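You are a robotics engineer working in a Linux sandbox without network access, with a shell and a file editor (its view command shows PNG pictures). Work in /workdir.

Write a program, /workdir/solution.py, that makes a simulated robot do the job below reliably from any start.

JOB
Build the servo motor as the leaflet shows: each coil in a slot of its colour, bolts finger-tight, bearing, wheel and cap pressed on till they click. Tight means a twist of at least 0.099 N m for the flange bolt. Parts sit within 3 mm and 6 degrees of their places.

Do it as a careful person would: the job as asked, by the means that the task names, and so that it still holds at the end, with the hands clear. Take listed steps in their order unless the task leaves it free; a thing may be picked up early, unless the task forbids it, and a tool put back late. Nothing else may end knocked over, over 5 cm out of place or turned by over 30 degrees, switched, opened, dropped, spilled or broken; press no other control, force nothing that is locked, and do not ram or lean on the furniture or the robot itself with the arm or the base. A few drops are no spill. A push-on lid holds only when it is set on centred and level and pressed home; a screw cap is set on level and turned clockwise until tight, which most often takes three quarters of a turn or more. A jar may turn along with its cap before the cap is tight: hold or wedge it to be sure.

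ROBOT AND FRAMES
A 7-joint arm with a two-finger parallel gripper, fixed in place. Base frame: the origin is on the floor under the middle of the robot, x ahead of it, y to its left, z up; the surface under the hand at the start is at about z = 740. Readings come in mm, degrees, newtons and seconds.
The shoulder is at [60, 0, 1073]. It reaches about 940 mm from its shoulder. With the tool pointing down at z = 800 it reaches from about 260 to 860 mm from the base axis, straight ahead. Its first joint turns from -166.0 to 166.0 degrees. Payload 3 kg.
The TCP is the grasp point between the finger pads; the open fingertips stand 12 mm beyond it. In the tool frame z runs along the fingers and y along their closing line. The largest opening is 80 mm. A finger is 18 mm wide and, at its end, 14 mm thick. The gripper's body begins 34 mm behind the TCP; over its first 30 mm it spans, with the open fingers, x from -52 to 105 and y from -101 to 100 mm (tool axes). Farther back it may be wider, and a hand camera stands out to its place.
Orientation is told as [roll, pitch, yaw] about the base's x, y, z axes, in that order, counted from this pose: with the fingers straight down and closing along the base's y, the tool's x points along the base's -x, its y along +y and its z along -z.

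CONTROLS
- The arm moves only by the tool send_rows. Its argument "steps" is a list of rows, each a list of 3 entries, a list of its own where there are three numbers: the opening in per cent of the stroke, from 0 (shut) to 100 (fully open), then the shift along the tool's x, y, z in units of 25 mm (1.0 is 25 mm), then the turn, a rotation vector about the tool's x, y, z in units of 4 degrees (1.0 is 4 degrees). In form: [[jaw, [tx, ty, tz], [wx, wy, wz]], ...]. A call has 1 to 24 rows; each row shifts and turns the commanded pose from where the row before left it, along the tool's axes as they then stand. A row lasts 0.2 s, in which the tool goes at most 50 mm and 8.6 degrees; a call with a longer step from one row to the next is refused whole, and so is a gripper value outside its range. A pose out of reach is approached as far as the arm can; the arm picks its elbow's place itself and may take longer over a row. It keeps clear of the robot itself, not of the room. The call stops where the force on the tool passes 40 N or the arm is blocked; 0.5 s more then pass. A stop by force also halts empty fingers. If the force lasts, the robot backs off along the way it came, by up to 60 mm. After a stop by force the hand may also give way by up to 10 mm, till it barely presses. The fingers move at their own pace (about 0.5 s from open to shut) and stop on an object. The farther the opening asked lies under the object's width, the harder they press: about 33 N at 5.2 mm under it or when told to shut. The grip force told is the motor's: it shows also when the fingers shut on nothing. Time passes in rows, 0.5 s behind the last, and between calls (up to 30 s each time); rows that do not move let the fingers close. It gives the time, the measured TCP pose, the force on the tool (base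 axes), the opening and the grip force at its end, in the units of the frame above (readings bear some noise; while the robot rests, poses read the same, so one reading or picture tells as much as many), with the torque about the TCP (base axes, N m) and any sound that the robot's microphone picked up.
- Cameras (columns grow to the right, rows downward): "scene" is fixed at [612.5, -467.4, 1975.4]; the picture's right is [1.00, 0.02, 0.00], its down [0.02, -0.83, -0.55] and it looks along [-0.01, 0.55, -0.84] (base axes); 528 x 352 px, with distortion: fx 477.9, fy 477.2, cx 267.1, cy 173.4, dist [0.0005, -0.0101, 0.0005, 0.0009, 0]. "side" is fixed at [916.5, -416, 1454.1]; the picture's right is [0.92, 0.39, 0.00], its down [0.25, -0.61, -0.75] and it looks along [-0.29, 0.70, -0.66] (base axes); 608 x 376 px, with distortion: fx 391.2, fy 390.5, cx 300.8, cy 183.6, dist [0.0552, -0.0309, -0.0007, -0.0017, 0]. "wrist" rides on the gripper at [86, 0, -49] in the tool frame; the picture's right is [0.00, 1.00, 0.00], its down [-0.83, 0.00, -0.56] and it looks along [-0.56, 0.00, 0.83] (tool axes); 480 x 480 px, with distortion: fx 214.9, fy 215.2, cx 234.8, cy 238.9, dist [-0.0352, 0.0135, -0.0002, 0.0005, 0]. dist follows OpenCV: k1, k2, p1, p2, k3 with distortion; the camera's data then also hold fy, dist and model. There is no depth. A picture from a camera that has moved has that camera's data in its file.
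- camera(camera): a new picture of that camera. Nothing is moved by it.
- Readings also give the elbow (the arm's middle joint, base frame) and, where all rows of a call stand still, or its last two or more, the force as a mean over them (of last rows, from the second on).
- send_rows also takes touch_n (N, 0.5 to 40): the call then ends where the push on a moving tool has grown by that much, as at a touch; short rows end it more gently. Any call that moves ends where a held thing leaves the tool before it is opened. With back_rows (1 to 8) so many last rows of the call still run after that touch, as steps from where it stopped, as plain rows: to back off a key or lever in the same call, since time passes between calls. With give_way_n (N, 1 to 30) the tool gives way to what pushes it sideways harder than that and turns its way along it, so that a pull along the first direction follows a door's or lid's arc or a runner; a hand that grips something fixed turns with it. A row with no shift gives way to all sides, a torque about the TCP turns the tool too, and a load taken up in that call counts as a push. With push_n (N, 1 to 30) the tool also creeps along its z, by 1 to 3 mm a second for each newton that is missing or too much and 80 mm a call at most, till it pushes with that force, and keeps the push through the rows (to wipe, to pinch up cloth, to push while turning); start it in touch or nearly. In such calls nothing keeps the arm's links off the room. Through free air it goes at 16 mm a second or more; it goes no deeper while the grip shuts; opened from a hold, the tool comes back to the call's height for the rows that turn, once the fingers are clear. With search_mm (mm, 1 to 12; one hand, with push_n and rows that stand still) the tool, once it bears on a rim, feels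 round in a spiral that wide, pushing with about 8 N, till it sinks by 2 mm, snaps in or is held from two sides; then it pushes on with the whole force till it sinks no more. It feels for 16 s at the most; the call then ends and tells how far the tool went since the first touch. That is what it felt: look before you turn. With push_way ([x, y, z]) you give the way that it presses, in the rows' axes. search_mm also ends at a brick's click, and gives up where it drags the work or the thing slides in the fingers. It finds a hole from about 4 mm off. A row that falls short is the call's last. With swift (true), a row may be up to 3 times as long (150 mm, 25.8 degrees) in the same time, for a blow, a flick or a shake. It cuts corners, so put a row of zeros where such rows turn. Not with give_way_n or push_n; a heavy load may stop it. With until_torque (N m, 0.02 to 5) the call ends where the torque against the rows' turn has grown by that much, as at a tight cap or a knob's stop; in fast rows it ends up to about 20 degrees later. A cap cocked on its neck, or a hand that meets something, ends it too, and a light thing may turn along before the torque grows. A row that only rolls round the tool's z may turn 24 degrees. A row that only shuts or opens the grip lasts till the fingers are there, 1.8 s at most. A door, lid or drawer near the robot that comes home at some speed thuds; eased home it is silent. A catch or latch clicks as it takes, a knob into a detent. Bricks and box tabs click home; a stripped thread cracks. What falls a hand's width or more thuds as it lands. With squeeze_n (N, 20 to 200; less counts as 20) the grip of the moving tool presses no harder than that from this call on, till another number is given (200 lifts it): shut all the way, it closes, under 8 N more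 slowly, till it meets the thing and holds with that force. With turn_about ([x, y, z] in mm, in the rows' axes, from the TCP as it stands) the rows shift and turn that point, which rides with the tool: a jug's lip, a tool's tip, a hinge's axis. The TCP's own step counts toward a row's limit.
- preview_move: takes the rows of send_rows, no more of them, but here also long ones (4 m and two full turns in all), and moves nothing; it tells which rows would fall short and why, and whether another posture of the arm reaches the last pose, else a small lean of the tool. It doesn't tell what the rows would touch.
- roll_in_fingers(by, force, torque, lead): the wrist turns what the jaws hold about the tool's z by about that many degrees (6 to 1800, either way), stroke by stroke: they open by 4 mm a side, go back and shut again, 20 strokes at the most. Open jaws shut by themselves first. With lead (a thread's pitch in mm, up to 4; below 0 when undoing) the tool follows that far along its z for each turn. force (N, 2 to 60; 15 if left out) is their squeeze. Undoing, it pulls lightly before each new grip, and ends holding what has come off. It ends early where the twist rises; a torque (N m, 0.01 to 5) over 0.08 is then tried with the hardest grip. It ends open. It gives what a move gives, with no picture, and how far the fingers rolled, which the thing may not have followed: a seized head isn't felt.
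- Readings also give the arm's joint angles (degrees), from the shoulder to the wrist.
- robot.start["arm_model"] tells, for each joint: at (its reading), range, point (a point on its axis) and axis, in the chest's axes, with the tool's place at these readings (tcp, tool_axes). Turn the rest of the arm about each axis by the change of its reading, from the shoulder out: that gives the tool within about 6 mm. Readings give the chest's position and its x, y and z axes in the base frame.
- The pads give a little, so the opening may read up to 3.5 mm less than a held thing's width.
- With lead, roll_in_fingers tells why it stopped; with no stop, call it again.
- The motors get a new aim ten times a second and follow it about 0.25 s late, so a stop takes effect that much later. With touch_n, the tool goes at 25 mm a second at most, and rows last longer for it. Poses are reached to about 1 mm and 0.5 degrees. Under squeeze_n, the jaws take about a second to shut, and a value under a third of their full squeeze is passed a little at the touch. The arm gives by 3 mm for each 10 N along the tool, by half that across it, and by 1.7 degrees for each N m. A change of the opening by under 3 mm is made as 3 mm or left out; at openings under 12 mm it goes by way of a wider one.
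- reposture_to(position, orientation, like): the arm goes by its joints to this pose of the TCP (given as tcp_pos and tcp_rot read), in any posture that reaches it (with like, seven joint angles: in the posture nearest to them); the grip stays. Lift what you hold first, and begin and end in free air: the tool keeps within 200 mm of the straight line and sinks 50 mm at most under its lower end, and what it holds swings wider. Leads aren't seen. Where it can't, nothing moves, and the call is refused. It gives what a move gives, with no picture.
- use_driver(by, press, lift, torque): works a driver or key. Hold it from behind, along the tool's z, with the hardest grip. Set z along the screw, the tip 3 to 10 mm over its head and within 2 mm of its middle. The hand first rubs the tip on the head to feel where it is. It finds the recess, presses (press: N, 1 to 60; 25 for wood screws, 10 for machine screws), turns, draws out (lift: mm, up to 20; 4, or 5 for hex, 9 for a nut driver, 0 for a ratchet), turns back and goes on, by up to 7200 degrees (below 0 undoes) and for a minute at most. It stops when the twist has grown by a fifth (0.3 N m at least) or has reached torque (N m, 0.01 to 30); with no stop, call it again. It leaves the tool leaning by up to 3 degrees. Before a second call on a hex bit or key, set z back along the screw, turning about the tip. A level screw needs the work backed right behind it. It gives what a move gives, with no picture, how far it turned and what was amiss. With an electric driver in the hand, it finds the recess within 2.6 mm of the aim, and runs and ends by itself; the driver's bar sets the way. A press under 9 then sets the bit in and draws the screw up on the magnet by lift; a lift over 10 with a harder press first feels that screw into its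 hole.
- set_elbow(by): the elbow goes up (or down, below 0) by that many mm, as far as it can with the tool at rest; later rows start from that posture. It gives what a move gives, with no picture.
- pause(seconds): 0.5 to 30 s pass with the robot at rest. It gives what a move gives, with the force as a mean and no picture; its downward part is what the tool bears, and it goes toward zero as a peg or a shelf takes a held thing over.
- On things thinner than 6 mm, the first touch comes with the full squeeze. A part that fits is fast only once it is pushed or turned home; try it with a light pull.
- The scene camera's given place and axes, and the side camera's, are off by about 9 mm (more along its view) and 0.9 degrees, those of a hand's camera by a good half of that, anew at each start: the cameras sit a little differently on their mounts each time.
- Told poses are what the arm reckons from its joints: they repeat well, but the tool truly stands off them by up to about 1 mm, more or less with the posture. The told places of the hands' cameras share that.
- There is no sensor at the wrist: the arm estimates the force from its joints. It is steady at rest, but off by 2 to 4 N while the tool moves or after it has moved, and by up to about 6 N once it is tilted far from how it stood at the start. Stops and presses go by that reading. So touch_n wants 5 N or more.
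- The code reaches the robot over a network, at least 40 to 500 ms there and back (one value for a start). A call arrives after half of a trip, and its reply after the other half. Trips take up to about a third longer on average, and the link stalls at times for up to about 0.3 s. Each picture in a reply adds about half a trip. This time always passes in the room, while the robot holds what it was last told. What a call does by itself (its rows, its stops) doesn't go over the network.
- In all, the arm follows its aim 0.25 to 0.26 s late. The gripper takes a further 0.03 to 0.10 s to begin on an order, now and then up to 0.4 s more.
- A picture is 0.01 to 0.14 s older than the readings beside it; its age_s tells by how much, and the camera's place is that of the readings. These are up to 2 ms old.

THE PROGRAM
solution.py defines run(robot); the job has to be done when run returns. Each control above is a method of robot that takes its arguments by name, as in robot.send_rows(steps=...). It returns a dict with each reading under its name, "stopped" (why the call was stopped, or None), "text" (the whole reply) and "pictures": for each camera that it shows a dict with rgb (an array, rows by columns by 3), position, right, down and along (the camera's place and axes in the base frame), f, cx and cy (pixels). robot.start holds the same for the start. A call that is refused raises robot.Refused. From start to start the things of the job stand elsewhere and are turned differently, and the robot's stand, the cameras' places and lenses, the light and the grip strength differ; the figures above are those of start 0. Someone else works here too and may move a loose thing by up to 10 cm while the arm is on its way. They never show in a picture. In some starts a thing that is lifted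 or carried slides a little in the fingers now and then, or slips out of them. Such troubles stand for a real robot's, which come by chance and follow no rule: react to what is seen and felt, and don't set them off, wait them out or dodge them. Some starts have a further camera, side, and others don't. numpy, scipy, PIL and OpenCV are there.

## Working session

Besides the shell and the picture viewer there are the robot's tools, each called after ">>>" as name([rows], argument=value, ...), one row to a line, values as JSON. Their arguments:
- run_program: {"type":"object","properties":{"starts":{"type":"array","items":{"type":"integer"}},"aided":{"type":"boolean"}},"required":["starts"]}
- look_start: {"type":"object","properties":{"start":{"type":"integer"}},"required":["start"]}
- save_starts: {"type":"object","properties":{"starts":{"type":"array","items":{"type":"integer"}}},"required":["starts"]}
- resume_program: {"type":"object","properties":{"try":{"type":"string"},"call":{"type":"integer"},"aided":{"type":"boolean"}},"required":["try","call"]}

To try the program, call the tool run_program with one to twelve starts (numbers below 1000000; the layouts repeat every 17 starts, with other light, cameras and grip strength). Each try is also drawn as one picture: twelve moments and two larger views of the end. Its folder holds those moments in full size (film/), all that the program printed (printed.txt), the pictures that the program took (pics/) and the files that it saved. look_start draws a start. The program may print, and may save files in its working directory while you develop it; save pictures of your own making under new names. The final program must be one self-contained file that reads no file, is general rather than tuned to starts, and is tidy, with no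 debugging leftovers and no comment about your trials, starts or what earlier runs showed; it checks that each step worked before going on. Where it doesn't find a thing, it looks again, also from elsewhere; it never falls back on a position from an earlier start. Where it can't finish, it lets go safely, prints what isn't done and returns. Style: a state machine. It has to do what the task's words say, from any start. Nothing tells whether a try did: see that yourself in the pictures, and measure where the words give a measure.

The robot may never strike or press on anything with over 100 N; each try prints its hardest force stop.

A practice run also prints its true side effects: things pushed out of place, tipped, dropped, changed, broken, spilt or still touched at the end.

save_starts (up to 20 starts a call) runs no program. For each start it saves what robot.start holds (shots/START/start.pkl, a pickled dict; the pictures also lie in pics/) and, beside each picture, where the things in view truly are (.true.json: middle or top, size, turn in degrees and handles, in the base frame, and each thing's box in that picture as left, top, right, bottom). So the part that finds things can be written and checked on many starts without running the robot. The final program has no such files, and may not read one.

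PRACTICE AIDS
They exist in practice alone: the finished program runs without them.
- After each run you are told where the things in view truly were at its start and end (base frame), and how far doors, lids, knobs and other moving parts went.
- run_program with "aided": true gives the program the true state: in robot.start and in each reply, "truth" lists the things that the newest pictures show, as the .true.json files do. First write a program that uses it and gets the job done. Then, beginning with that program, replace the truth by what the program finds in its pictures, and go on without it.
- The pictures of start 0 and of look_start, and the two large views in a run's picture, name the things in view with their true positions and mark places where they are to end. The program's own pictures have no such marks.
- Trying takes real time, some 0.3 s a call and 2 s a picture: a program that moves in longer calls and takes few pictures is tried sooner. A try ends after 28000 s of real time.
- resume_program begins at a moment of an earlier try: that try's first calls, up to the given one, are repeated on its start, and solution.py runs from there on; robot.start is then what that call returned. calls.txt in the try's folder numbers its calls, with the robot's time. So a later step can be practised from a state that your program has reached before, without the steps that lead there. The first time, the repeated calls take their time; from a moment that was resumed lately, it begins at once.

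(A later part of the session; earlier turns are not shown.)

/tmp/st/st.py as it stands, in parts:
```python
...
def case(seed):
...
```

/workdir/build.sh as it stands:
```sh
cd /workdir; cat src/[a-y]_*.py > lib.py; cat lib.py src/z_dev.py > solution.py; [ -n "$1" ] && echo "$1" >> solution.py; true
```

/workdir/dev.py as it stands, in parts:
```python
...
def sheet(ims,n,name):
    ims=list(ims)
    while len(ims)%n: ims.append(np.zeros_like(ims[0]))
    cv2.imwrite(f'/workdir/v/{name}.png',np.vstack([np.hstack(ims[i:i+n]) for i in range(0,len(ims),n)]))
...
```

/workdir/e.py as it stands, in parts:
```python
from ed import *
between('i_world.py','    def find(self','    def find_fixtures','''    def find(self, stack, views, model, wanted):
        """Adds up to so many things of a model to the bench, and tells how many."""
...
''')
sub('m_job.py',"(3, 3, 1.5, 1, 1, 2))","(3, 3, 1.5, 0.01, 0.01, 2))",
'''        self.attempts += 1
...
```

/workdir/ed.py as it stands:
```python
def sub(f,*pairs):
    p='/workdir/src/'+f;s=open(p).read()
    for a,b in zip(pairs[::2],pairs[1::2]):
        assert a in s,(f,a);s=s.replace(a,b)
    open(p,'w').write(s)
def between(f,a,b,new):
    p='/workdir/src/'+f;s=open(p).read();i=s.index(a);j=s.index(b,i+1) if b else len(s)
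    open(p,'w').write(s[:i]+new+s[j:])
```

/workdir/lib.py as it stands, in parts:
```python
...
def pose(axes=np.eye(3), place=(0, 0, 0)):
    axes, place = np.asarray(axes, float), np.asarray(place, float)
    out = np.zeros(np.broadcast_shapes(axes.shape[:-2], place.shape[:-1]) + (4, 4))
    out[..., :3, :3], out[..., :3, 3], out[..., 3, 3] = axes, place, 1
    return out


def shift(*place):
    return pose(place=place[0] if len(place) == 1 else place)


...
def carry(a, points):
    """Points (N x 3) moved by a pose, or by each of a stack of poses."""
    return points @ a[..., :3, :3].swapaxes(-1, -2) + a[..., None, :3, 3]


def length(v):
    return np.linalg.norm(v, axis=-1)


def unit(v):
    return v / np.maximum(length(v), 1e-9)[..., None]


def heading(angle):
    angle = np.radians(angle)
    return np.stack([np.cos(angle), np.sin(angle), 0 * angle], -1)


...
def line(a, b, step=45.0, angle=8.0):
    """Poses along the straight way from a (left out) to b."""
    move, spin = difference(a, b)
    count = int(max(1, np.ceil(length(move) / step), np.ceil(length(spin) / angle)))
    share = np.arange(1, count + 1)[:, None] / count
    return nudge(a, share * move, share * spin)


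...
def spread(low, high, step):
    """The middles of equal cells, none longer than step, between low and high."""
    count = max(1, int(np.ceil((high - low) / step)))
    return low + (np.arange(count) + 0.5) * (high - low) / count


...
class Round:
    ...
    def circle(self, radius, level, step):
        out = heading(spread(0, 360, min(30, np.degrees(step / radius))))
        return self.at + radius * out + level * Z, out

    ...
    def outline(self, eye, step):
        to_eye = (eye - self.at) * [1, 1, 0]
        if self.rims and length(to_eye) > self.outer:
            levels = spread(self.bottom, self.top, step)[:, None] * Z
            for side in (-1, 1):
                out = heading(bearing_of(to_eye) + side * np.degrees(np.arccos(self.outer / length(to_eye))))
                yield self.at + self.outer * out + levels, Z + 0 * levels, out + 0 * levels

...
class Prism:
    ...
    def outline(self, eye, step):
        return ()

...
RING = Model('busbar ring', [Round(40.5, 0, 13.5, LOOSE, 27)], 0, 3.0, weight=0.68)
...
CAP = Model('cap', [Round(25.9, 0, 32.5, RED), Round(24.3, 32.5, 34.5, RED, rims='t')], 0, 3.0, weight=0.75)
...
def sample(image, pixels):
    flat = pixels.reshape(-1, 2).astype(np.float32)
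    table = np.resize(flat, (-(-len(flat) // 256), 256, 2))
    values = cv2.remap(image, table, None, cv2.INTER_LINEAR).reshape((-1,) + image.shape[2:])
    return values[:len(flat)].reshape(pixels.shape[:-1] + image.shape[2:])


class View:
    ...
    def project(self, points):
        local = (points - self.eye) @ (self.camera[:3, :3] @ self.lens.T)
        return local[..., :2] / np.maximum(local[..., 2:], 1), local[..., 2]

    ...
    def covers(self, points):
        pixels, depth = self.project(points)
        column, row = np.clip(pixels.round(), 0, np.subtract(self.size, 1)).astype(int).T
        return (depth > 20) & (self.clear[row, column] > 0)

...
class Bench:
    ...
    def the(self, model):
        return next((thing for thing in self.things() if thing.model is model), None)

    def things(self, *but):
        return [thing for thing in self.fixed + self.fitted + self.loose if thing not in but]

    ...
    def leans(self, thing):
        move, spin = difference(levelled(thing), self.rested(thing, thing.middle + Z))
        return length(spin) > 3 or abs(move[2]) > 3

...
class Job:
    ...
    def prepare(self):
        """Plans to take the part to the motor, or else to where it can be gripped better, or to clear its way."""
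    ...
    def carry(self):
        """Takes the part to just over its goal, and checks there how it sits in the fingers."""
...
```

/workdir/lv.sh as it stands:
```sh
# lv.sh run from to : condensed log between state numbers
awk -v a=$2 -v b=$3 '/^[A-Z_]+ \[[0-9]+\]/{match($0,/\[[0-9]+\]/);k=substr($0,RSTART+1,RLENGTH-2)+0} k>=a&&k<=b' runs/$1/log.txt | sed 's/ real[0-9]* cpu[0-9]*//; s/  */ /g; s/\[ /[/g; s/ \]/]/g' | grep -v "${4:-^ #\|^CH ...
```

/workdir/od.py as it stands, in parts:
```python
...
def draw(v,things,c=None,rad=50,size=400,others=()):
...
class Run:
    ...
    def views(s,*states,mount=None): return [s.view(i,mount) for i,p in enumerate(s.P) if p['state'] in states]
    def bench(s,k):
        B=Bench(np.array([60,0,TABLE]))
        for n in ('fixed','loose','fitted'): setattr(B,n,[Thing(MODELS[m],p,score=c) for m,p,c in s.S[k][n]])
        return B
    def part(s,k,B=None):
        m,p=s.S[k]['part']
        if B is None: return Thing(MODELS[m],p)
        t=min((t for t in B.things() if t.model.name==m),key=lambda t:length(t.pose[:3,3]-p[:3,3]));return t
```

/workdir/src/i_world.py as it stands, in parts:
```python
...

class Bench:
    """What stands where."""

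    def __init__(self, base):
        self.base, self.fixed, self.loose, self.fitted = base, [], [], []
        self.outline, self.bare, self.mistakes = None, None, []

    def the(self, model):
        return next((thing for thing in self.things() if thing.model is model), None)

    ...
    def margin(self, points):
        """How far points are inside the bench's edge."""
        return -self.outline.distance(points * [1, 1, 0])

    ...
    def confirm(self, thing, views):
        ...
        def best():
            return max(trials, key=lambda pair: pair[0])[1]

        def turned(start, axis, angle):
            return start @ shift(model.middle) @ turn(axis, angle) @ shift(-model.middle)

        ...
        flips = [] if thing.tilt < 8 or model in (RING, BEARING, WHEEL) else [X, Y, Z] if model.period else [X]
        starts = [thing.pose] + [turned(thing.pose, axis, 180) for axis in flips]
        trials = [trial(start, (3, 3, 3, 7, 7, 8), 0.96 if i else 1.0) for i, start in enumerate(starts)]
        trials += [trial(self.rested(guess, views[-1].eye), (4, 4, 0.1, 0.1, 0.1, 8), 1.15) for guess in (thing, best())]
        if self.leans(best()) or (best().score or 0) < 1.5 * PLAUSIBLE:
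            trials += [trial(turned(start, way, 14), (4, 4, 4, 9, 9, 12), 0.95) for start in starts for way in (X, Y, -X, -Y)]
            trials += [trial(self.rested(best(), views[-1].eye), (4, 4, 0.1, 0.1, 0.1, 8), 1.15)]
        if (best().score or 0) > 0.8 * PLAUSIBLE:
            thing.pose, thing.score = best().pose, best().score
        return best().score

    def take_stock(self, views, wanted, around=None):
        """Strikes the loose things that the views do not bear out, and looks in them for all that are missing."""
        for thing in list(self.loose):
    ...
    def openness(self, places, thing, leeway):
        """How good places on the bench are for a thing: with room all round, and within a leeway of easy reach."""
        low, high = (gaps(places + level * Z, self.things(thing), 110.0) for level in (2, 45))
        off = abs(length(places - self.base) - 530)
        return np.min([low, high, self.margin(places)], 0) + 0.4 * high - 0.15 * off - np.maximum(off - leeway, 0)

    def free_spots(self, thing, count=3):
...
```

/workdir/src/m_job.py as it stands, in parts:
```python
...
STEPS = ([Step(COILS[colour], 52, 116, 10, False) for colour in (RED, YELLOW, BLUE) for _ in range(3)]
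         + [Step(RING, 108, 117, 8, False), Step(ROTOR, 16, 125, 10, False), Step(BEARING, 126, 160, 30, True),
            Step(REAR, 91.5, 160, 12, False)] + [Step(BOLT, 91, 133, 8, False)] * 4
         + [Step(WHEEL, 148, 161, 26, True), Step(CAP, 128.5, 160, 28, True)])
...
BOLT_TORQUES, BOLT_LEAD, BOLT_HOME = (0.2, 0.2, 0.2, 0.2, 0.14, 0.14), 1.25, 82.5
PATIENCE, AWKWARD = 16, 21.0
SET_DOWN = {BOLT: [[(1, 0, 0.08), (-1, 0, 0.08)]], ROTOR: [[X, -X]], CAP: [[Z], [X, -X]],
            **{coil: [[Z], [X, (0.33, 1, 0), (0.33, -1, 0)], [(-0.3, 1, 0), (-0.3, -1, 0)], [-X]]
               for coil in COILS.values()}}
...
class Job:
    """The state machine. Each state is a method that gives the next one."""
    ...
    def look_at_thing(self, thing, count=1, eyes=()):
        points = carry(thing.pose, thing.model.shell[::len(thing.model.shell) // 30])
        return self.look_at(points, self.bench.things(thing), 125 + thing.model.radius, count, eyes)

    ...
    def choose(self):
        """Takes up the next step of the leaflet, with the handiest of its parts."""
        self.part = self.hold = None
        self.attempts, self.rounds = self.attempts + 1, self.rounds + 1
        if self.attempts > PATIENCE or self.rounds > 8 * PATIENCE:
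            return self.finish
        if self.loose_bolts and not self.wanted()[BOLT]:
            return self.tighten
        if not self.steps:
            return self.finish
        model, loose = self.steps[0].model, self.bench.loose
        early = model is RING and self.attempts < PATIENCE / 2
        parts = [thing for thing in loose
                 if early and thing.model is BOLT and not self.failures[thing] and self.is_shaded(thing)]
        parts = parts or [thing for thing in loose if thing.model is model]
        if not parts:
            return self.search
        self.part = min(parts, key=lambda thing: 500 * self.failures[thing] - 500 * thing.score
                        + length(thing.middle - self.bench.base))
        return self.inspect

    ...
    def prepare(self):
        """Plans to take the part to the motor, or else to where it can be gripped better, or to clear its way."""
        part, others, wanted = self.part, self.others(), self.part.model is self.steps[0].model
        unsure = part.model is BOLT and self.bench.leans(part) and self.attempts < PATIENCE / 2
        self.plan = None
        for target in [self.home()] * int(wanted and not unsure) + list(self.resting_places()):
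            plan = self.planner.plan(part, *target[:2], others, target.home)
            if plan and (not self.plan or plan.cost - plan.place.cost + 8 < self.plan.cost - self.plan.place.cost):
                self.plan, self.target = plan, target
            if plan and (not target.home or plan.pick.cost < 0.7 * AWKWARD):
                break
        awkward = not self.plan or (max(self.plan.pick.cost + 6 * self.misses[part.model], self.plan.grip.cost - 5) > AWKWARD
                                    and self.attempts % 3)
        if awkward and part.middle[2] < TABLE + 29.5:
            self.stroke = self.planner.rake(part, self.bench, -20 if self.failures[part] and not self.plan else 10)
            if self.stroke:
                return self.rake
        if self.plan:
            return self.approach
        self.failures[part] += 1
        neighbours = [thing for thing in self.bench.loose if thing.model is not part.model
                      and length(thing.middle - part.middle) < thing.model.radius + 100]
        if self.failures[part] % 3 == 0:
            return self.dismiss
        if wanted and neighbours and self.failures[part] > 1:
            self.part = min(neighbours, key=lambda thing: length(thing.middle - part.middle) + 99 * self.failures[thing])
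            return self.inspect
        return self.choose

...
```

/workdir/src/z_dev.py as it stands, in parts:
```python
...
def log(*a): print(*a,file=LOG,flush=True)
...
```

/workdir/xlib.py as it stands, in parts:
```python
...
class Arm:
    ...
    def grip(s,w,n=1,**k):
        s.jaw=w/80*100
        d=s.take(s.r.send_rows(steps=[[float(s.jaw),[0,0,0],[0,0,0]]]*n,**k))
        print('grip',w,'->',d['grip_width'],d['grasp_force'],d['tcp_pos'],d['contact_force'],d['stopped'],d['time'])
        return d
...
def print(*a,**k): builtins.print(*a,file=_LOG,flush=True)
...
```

```bash
cd /workdir; cat > q.py <<'E'
from ed import *
sub('i_world.py','''            thing.pose, thing.score = best().pose, best().score
        return best().score
''','''            thing.pose, thing.score = best().pose, best().score
            if model is CAP and is_reversed(thing, views):
                thing.pose = turned(thing.pose, X, 180)
        return best().score
''')
sub('i_world.py','''class Bench:
''','''def is_reversed(cap, views):
    """Whether a cap's dark hollow shows at the end that was taken for its top, or its top at the other end."""
    votes = 0.0
    for view, (level, side) in itertools.product(views, ((0, -1), (CAP.height, 1))):
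        rings = [carry(cap.pose, radius * heading(spread(0, 360, 10)) + level * Z) for radius in (18, 23.5)]
        facing = side * unit(view.eye - rings[1].mean(0)) @ cap.pose[:3, 2]
        if facing > 0.2 and view.covers(rings[1]).all():
            inner, rim = (np.median(sample(view.rgb, view.project(ring)[0])[:, 0]) + 1.0 for ring in rings)
            votes += side * facing * (inner / rim - 0.78)
    return votes < 0


class Bench:
''')
sub('i_world.py','''        off = abs(length(places - self.base) - 530)
        return np.min([low, high, self.margin(places)], 0) + 0.4 * high - 0.15 * off - np.maximum(off - leeway, 0)
''','''        off, margin = abs(length(places - self.base) - 530), np.minimum(self.margin(places), 220)
        return np.min([low, high, margin], 0) + 0.4 * high + 0.15 * (margin - off) - np.maximum(off - leeway, 0)
''')
E
python3 q.py; sh build.sh; cat > q.py <<'E'
from od import *
import glob
for f in sorted(glob.glob('runs/01[789]*/log.pkl'))+sorted(glob.glob('runs/020*/log.pkl')):
    n=f.split('/')[1];R=Run(n);o=[]
    for k,s in enumerate(R.S):
        if s['part'] and s['part'][0]=='cap' and s['name'] in('inspect','approach') and k+1<len(R.S) and R.S[k+1]['part'] and R.S[k+1]['name'] in('prepare','grasp'):
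            p=R.part(k+1)
            for view in R.views(k):
              for level,side in((0,-1),(34.5,1)):
                rings = [carry(p.pose, radius * heading(spread(0, 360, 10)) + level * Z) for radius in (18, 23.5)]
                facing = side * unit(view.eye - rings[1].mean(0)) @ p.pose[:3, 2]
                if facing>.2:
                    inner, rim = (np.median(sample(view.rgb, view.project(ring)[0])[:, 0]) + 1.0 for ring in rings)
                    o.append(f'{side}:{inner/rim:.2f}{"" if view.covers(rings[1]).all() else "x"}')
    print(n[9:],*o,end=' | ')
E
timeout 550 python3 q.py; grep FAIL /tmp/st/out.txt | grep coil | cut -c1-260
```

```text
101 1:1.04 1:1.03 | 85 1:1.03 1:1.08 | 86 1:1.12 1:1.05 | 87 1:1.04 1:1.02 | 88 1:1.05 1:1.03 | 91 1:1.06 1:1.05 | 94 1:1.04 1:1.05 | 95 1:1.02 1:1.05 | 102 1:1.10 1:1.05 | 106 1:1.03 1:1.03 | 107 | 109 1:1.04 1:1.01 | 110 1:1.07 1:1.05 | 111 1:1.02 1:1.01 | 113 1:1.04 1:1.07 | 118 1:1.06 1:1.07 | 119 1:1.05 1:1.03 | 121 1:1.05 1:1.06 | 124 1:1.04 1:1.03 | 131 1:1.03 1:1.04 1:0.99 1:1.04 | 132 1:1.05 1:1.05 | 133 1:1.03 1:1.01 | 134 1:1.03 1:1.05 | 135 | 136 1:1.09 | 137 1:1.06 1:1.04 | 138 1:1.03 -1:0.49 | FAIL 20 L3 blue coil up[-1. -0. -0.] [100. 497. 750.] choose rake41 rake150 choose rake40 rake44 choose rake41
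FAIL 241 L3 blue coil up[-1. -0. -0.] [223. 460. 750.] rake40 choose rake53 choose rake51 choose rake40 choose
FAIL 266 L11 blue coil up[-1. -0. -0.] [706. 471. 750.] choose rake40 choose N:roto move(w12 g7 p2) rake61 move(w61 g22 p3) move(w61 g22 p4) move(w21 g8 p4)
FAIL 326 L3 red coil up[-1. -0. -0.] [488. 592. 750.] rake44 choose rake44 rake40 choose rake40 rake40 choose
FAIL 404 L13 yellow coil up[-1. -0. -0.] [280. 386. 750.] rake49 choose rake40 choose rake42 choose rake52 choose
FAIL 409 L1 yellow coil up[-1. -0. -0.] [311. 334. 750.] rake111 choose rake43 rake43 choose rake45 rake46 choose
```

```bash
cd /workdir; cat > top.py <<'E'
from st import *
def top(J,c,half=220,size=440,extra=()):
    im=np.full((size,size,3),(110,140,110),np.uint8);s=size/2/half
    def uv(p): return np.c_[size/2+(p[:,0]-c[0])*s,size/2-(p[:,1]-c[1])*s].astype(int)
    cv2.polylines(im,[uv(J.bench.outline.corners)],True,(0,0,0),2)
    pts=[(q[2],tuple(map(int,u)),t) for t in J.bench.things() for q,u in zip(carry(t.pose,t.model.shell),uv(carry(t.pose,t.model.shell)))]
    for z,u,t in sorted(pts,key=lambda x:x[0]):
        g=int(min(255,60+(z-740)*1.8));cv2.circle(im,u,int(t.model.step*s)+1,(255,0,255) if t is J.part else (g,g,g) if t not in J.bench.loose else (0,g,255),-1)
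    b=uv(np.array([c,c+60*unit(J.bench.base-c)]));cv2.line(im,tuple(map(int,b[0])),tuple(map(int,b[1])),(255,255,0),1)
    for a,b in extra: u=uv(np.array([a,b]));cv2.arrowedLine(im,tuple(map(int,u[0])),tuple(map(int,u[1])),(255,0,0),2)
    return im
E
cat > q.py <<'E'
from top import *
ims=[]
for seed in (20,241,266,326,404,409):
    J,text=case(seed);p=J.part;way=[];ok=False;p0=p.pose;ex=[]
    for J.attempts in range(1,13):
        J.part=p;r=J.prepare().__name__
        if r=='inspect': way.append('N:'+J.part.model.name[:4]);r=J.prepare().__name__
        a=J.part.middle
        if r=='rake': J.part.pose=shift(J.stroke[1])@J.part.pose;way.append(f'rake{length(J.stroke[1]):.0f}');J.failures.pop(J.part,0);ex.append((a,J.part.middle))
        elif r=='approach':
            P=J.plan;way.append(f'{"HOME" if J.target.home else "move"}(w{P.grip.width:.0f} g{P.grip.cost:.0f} p{P.pick.cost:.0f})');J.part.pose=P.goal;J.planner.uses[round(P.grip.width)]+=1
            if J.target.home: ok=True;break
        else: way.append(r)
    print('ok  ' if ok else 'FAIL',text,*way,flush=True);p.pose=p0;J.part=p;ims.append(top(J,p.middle,extra=ex))
cv2.imwrite('v/a.png',np.vstack([np.hstack(ims[:3]),np.hstack(ims[3:])]))
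E
timeout 570 python3 q.py
```

```text
ok   20 L3 blue coil up[-1. -0. -0.] [100. 497. 750.] rake130 choose rake40 rake40 choose rake40 move(w61 g22 p10) move(w61 g22 p4) move(w21 g8 p7) HOME(w21 g0 p1)
FAIL 241 L3 blue coil up[-1. -0. -0.] [223. 460. 750.] rake44 choose rake43 choose rake43 choose rake42 choose rake40 choose rake40 choose
ok   266 L11 blue coil up[-1. -0. -0.] [706. 471. 750.] choose N:roto move(w12 g7 p2) rake57 move(w61 g22 p2) move(w61 g22 p3) move(w21 g8 p2) HOME(w21 g0 p1)
ok   326 L3 red coil up[-1. -0. -0.] [488. 592. 750.] rake44 rake135 move(w61 g22 p8) move(w21 g8 p7) HOME(w21 g0 p1)
FAIL 404 L13 yellow coil up[-1. -0. -0.] [280. 386. 750.] rake100 choose rake41 rake40 choose rake45 rake43 choose rake40 rake40 choose rake40
```

View /workdir/v/a.png

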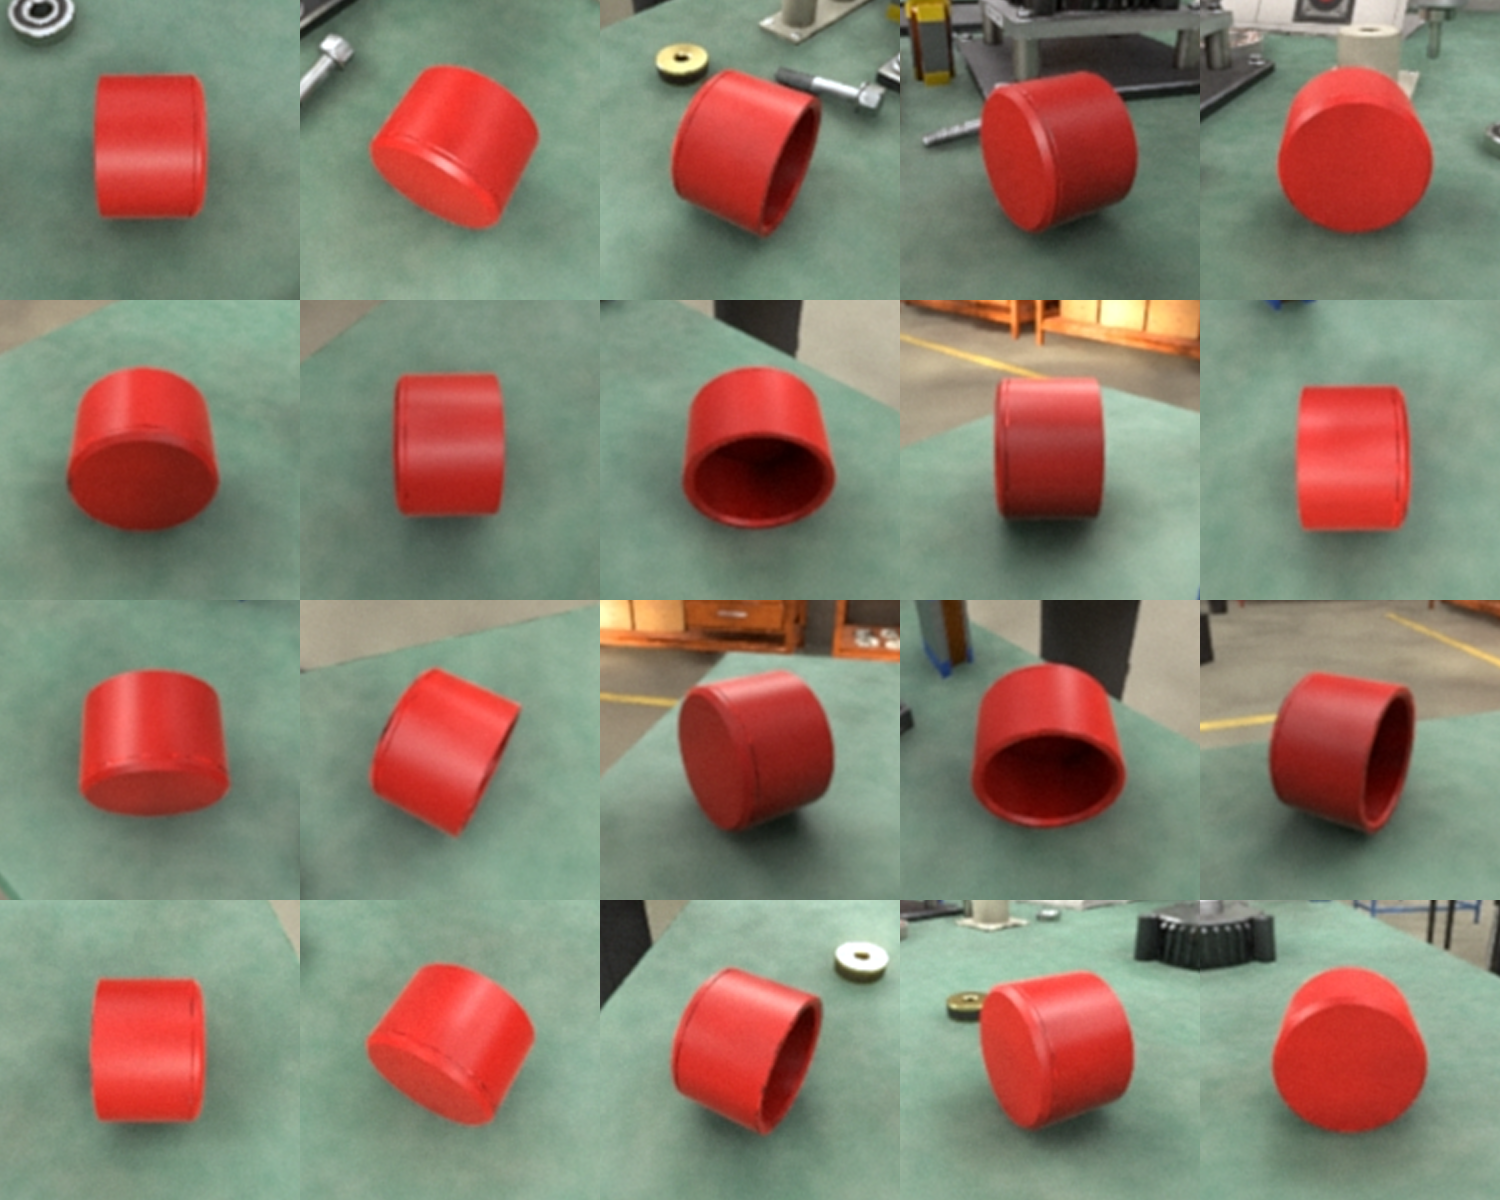

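```bash
cd /workdir; cat > q.py <<'E'
from ed import *
sub('m_job.py','PATIENCE, AWKWARD = 16, 21.0','PATIENCE, AWKWARD = 24, 21.0')
sub('m_job.py','early = model is RING and self.attempts < PATIENCE / 2','early = model is RING and self.attempts < PATIENCE / 3')
sub('m_job.py','self.bench.leans(part) and self.attempts < PATIENCE / 2','self.bench.leans(part) and self.attempts < PATIENCE / 3')
E
python3 q.py; cat > /tmp/dev.txt <<'E'
def DEV(J):
    real=Job.choose;phases=[([[X,-X]],90),([[-Z],[X,-X]],180),([[Z],[X,-X]],0)];n=[0]
    def choose():
        J.hold=None;n[0]+=1;J.attempts=3
        if n[0]>16: return None
        J.part=J.bench.the(CAP)
        if J.part is None: J.part=None;J.steps=J.steps[:0]+[STEPS[0]]+J.steps[-1:];return J.search
        if n[0]>1 and abs(J.part.tilt-phases[0][1])<10:
            DATA['states'].append(dict(DATA['states'][-1],name='exp',part=('cap',J.part.pose)))
            log('LOOK',len(DATA['states'])-1,J.part.middle,J.part.tilt);J.look_at_thing(J.part,3)
            phases.pop(0);J.planner.uses.clear()
            if not phases: return None
        SET_DOWN[CAP]=phases[0][0];log('EXP',phases[0][1])
        return J.inspect
    choose.__name__='choose';J.choose=choose
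E
sh build.sh "$(cat /tmp/dev.txt)"
```

```text
(no output)
```

>>> run_program(starts=[139,140,141], aided=true)

```text
start 139: the program ran to its end; ended at 357 s after 174 calls; force stops 0; side effects: none; picture: runs/021_start139/film.png
truly, at the start (base frame, mm): red coil middle [510.0, 562.0, 771.0], turned -93.0 degrees; yellow coil middle [215.0, 667.0, 774.0], turned 121.0 degrees; blue coil middle [83.0, 488.0, 771.0], turned -74.0 degrees; red coil middle [316.0, 716.0, 771.0], turned 72.0 degrees; yellow coil middle [95.0, 589.0, 774.0], turned -27.0 degrees; blue coil middle [271.0, 502.0, 771.0], turned -20.0 degrees; red coil middle [460.0, 619.0, 771.0], turned -131.0 degrees; yellow coil middle [-62.0, 647.0, 771.0], turned -44.0 degrees; blue coil middle [17.0, 569.0, 771.0], turned -158.0 degrees; servo rotor middle [667.0, 413.0, 810.0], turned -106.0 degrees; busbar ring middle [576.0, 228.0, 747.0], turned -19.0 degrees; rear housing middle [801.0, 243.0, 766.0], turned -26.0 degrees; sealed bearing middle [371.0, 191.0, 745.0], turned 82.0 degrees; flange bolt middle [313.0, 339.0, 749.0], turned 100.0 degrees; flange bolt middle [319.0, 232.0, 746.0], turned -135.0 degrees; flange bolt middle [368.0, 631.0, 746.0], turned -15.0 degrees
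truly, at the end (base frame, mm): red coil middle [510.0, 562.0, 771.0], turned -93.0 degrees; yellow coil middle [215.0, 667.0, 774.0], turned 121.0 degrees; blue coil middle [83.0, 488.0, 771.0], turned -74.0 degrees; red coil middle [316.0, 716.0, 771.0], turned 72.0 degrees; yellow coil middle [95.0, 589.0, 774.0], turned -27.0 degrees; blue coil middle [271.0, 502.0, 771.0], turned -20.0 degrees; red coil middle [460.0, 619.0, 771.0], turned -131.0 degrees; yellow coil middle [-62.0, 647.0, 771.0], turned -44.0 degrees; blue coil middle [17.0, 569.0, 771.0], turned -158.0 degrees; servo rotor middle [667.0, 413.0, 810.0], turned -106.0 degrees; busbar ring middle [576.0, 228.0, 747.0], turned -19.0 degrees; rear housing middle [801.0, 243.0, 766.0], turned -26.0 degrees; sealed bearing middle [371.0, 191.0, 745.0], turned 82.0 degrees; flange bolt middle [313.0, 339.0, 749.0], turned 100.0 degrees; flange bolt middle [319.0, 232.0, 746.0], turned -135.0 degrees; flange bolt middle [368.0, 631.0, 746.0], turned -15.0 degrees

start 140: the program ran to its end; ended at 320 s after 136 calls; force stops 0; side effects: none; picture: runs/021_start140/film.png
truly, at the start (base frame, mm): red coil middle [674.0, -38.0, 771.0], turned 131.0 degrees; yellow coil middle [770.0, -78.0, 771.0], turned -10.0 degrees; blue coil middle [465.0, 241.0, 771.0], turned 121.0 degrees; red coil middle [586.0, 179.0, 774.0], turned 88.0 degrees; yellow coil middle [635.0, 134.0, 774.0], turned 32.0 degrees; blue coil middle [819.0, -42.0, 771.0], turned -87.0 degrees; red coil middle [582.0, -41.0, 771.0], turned 21.0 degrees; yellow coil middle [789.0, 152.0, 771.0], turned 175.0 degrees; blue coil middle [610.0, 79.0, 774.0], turned 163.0 degrees; servo rotor middle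 [821.0, -438.0, 765.0], turned -140.0 degrees; busbar ring middle [709.0, -513.0, 747.0], turned -6.0 degrees; rear housing middle [548.0, -608.0, 766.0], turned -127.0 degrees; sealed bearing middle [461.0, -301.0, 745.0], turned 78.0 degrees; flange bolt middle [810.0, -144.0, 746.0], turned -53.0 degrees; flange bolt middle [762.0, -207.0, 746.0], turned -56.0 degrees; flange bolt middle [507.0, -98.0, 748.0], turned 125.0 degrees
truly, at the end (base frame, mm): red coil middle [674.0, -38.0, 771.0], turned 131.0 degrees; yellow coil middle [770.0, -78.0, 771.0], turned -10.0 degrees; blue coil middle [465.0, 241.0, 771.0], turned 121.0 degrees; red coil middle [586.0, 179.0, 774.0], turned 88.0 degrees; yellow coil middle [635.0, 134.0, 774.0], turned 32.0 degrees; blue coil middle [819.0, -42.0, 771.0], turned -87.0 degrees; red coil middle [582.0, -41.0, 771.0], turned 21.0 degrees; yellow coil middle [789.0, 152.0, 771.0], turned 175.0 degrees; blue coil middle [610.0, 79.0, 774.0], turned 163.0 degrees; servo rotor middle [821.0, -438.0, 765.0], turned -140.0 degrees; busbar ring middle [709.0, -513.0, 747.0], turned -6.0 degrees; rear housing middle [548.0, -608.0, 766.0], turned -127.0 degrees; sealed bearing middle [461.0, -301.0, 745.0], turned 78.0 degrees; flange bolt middle [810.0, -144.0, 746.0], turned -53.0 degrees; flange bolt middle [762.0, -207.0, 746.0], turned -56.0 degrees; flange bolt middle [507.0, -98.0, 748.0], turned 125.0 degrees

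start 141: the program ran to its end; ended at 383 s after 180 calls; force stops 0; side effects: none; picture: runs/021_start141/film.png
truly, at the start (base frame, mm): red coil middle [529.0, -24.0, 774.0], turned -90.0 degrees; yellow coil middle [461.0, 156.0, 771.0], turned -89.0 degrees; blue coil middle [813.0, 92.0, 771.0], turned 179.0 degrees; red coil middle [659.0, 218.0, 771.0], turned 68.0 degrees; yellow coil middle [810.0, -87.0, 771.0], turned 79.0 degrees; blue coil middle [539.0, -227.0, 771.0], turned 82.0 degrees; red coil middle [437.0, -13.0, 771.0], turned 179.0 degrees; yellow coil middle [590.0, 145.0, 774.0], turned 177.0 degrees; blue coil middle [662.0, -77.0, 771.0], turned -90.0 degrees; servo rotor middle [798.0, -203.0, 810.0], turned 101.0 degrees; busbar ring middle [835.0, -330.0, 747.0], turned -131.0 degrees; rear housing middle [623.0, -520.0, 766.0], turned -46.0 degrees; sealed bearing middle [468.0, -371.0, 745.0], turned 36.0 degrees; flange bolt middle [560.0, -75.0, 746.0], turned 111.0 degrees; flange bolt middle [498.0, -445.0, 746.0], turned 180.0 degrees; flange bolt middle [485.0, -59.0, 746.0], turned 53.0 degrees
truly, at the end (base frame, mm): red coil middle [529.0, -24.0, 774.0], turned -90.0 degrees; yellow coil middle [461.0, 156.0, 771.0], turned -89.0 degrees; blue coil middle [813.0, 92.0, 771.0], turned 179.0 degrees; red coil middle [659.0, 218.0, 771.0], turned 68.0 degrees; yellow coil middle [810.0, -87.0, 771.0], turned 79.0 degrees; blue coil middle [539.0, -227.0, 771.0], turned 82.0 degrees; red coil middle [437.0, -13.0, 771.0], turned 179.0 degrees; yellow coil middle [590.0, 145.0, 774.0], turned 177.0 degrees; blue coil middle [662.0, -77.0, 771.0], turned -90.0 degrees; servo rotor middle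 [798.0, -203.0, 810.0], turned 101.0 degrees; busbar ring middle [835.0, -330.0, 747.0], turned -131.0 degrees; rear housing middle [623.0, -520.0, 766.0], turned -46.0 degrees; sealed bearing middle [468.0, -371.0, 745.0], turned 36.0 degrees; flange bolt middle [560.0, -75.0, 746.0], turned 111.0 degrees; flange bolt middle [498.0, -445.0, 746.0], turned 180.0 degrees; flange bolt middle [485.0, -59.0, 746.0], turned 53.0 degrees
```

```bash
cd /workdir; for s in 139 140 141; do echo == $s; sh lv.sh 021_start$s 2 99 '^ #\|^CHOOSE\|^RELEASE\|^ACCEPT\|^APPROACH\|^ goal\|^ pic\|^GRASP\|^CARRY\|^INSERT\|inhand\|^INSPECT\|^PREPARE' 110; done; cat > q.py <<'E'
from od import *
ims=[]
for n in('021_start139','021_start140','021_start141'):
    R=Run(n)
    for k,s in enumerate(R.S):
      if s['name']=='exp':
        p=R.part(k)
        for v in R.views(k)[:2]:
            ims.append(draw(v,[p],p.middle,55,250))
            if p.tilt>170:
                rings = [carry(p.pose, radius * heading(spread(0, 360, 10))) for radius in (18, 23.5)]
                inner, rim = (np.median(sample(v.rgb, v.project(ring)[0])[:, 0]) + 1.0 for ring in rings);print(n,inner/rim)
sheet(ims,6,'a')
E
timeout 550 python3 q.py
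```

```text
== 139
 confirm cap [0.2 -0.2 -0.1] tilt0 0.6
 plan home=False w52 grip4.0 pick2.3/30 open68 place13.2/60 [610.9 63.3 765.9]
 confirm cap [-0.1 -0.1 0.1] tilt0 0.55
LOOK 9 [596. 71.7 766.1] 89.85302164897747
EXP 180
 confirm cap [-1.1 0.1 -0.4] tilt90 0.54
 plan home=False w52 grip9.0 pick3.7/35 open68 place6.1/55 [660. 103.9 774.5]
 confirm cap [0.1 -0. -0.2] tilt90 0.55
LOOK 17 [595.9 72.3 757.4] 179.95979217740384
EXP 0
 confirm cap [1.1 0.3 0.3] tilt180 0.53
 plan home=False w52 grip9.0 pick5.9/55 open68 place3.8/35 [613.2 71.9 765.9]
 confirm cap [0.2 -0.2 -0.] tilt180 0.49
EXP 0
 confirm cap [2.1 0. 0.2] tilt90 0.58
 plan home=False w52 grip9.0 pick1.9/35 open68 place2.0/35 [613.2 71.9 765.9]
 confirm cap [-0.2 0.1 -0.2] tilt90 0.54
EXP 0
 confirm cap [0.5 0.3 0.6] tilt90 0.52
 plan home=False w52 grip16.0 pick0.5/0 open68 place1.9/0 [674.9 112.5 765.9]
 confirm cap [-0. 0. -0.1] tilt90 0.54
EXP 0
 confirm cap [1.4 -2.3 -0.9] tilt90 0.58
 plan home=False w52 grip17.0 pick7.0/35 open68 place8.8/55 [580. 55.9 740.]
 confirm cap [-0.2 0. 0.9] tilt90 0.52
LOOK 46 [676. 23.5 757.1] 0.1664156170402952
END t 356.4 mem 721 cpu 146.517377519
== 140
 confirm cap [0.3 -1.2 0.1] tilt0 0.62
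 plan home=False w52 grip4.0 pick1.8/30 open68 place13.2/60 [533.2 391.8 765.9]
 confirm cap [0.2 0.3 0.4] tilt0 0.57
LOOK 9 [516. 391.7 765.7] 90.1935250645897
EXP 180
 confirm cap [15.3 -6. -0.1] tilt90 0.54
 plan home=False w52 grip9.0 pick3.8/35 open68 place6.1/55 [516. 391.8 774.5]
 confirm cap [-0.1 -0.1 -0.2] tilt90 0.53
LOOK 17 [516. 392.8 757.5] 179.86419949153122
EXP 0
 confirm cap [0. 0.6 1.7] tilt180 0.54
 plan home=False w52 grip9.0 pick5.4/55 open68 place4.1/35 [546.9 384.4 765.9]
 confirm cap [-0.5 0.6 -1.5] tilt180 0.45
EXP 0
 confirm cap [0.5 2.3 -0.] tilt90 0.58
 plan home=False w52 grip9.0 pick6.9/35 open68 place5.9/55 [516. 391.8 740.]
 confirm cap [-0.4 0.2 -0.2] tilt90 0.56
LOOK 32 [516.5 391.5 756.9] 0.3260213300159795
END t 318.9 mem 704 cpu 117.549568496
== 141
 confirm cap [-0.4 0.5 -0.] tilt0 0.61
 plan home=False w52 grip4.0 pick1.8/30 open68 place13.2/60 [517. 359.9 765.9]
 confirm cap [0.3 0.1 0.2] tilt0 0.59
DISMISS [6] cap [473.6 -570.6 757.3] yaw-19.4 tilt0.1 s0.59
LOSE [7] cap [473.6 -570.6 757.3] yaw-19.4 tilt0.1 s0.59
SEARCH [8]
 confirm busbar ring [0.4 0.3 -0.1] tilt0 0.51
 confirm rotor [0.8 0. 0.] tilt0 0.6
 confirm red coil [-0.3 -0.1 0.] tilt0 0.56
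 confirm yellow coil [-0. 0.1 -0.4] tilt0 0.61
 confirm yellow coil [0.5 0.3 -0.] tilt0 0.57
 confirm blue coil [-0.1 -0. 0.] tilt0 0.51
 confirm blue coil [-0.1 -0. -0.2] tilt0 0.49
 confirm wheel [-0.4 0.2 0.] tilt0 0.49
 confirm bolt [-0.3 -0.7 0.5] tilt85 0.38
 rear housing[623. -520. 766.]t0s0.54 busbar ring[835. -330. 747.]t0s0.51 rotor[799. -203. 810.]t0s0.60 red co
EXP 90
 confirm cap [-0. -0.3 -0.1] tilt0 0.59
 plan home=False w52 grip4.0 pick1.8/30 open68 place13.2/60 [517. 359.9 765.9]
 confirm cap [-0.3 -0.2 0.] tilt0 0.57
LOOK 16 [500.3 359.8 766.] 90.13214953003063
EXP 180
 confirm cap [9.5 -10.1 -0.3] tilt90 0.54
 plan home=False w52 grip9.0 pick3.7/35 open68 place6.1/55 [531.8 295.9 774.5]
 confirm cap [0. -0. -0.2] tilt90 0.58
LOOK 24 [579.7 360.7 757.7] 179.66369646242035
EXP 0
 confirm cap [0.6 0.3 -0.2] tilt180 0.54
 plan home=False w52 grip9.0 pick5.9/55 open68 place3.9/35 [514.7 368.5 765.9]
 confirm cap [0.4 0. -0.2] tilt180 0.48
EXP 0
 confirm cap [-0.8 2.3 0.2] tilt90 0.57
 plan home=False w52 grip9.0 pick8.5/36 open68 place5.9/55 [531.8 295.9 740.]
 confirm cap [-0.2 -0.2 -0.4] tilt90 0.56
LOOK 39 [532. 296.2 757.8] 0.1248251405966109
END t 382.9 mem 678 cpu 143.57840509
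021_start139 0.5309734513274337
021_start139 0.5136363636363637
021_start140 0.5109780439121756
021_start140 0.5517241379310345
021_start141 0.484304932735426
021_start141 0.486784140969163
```

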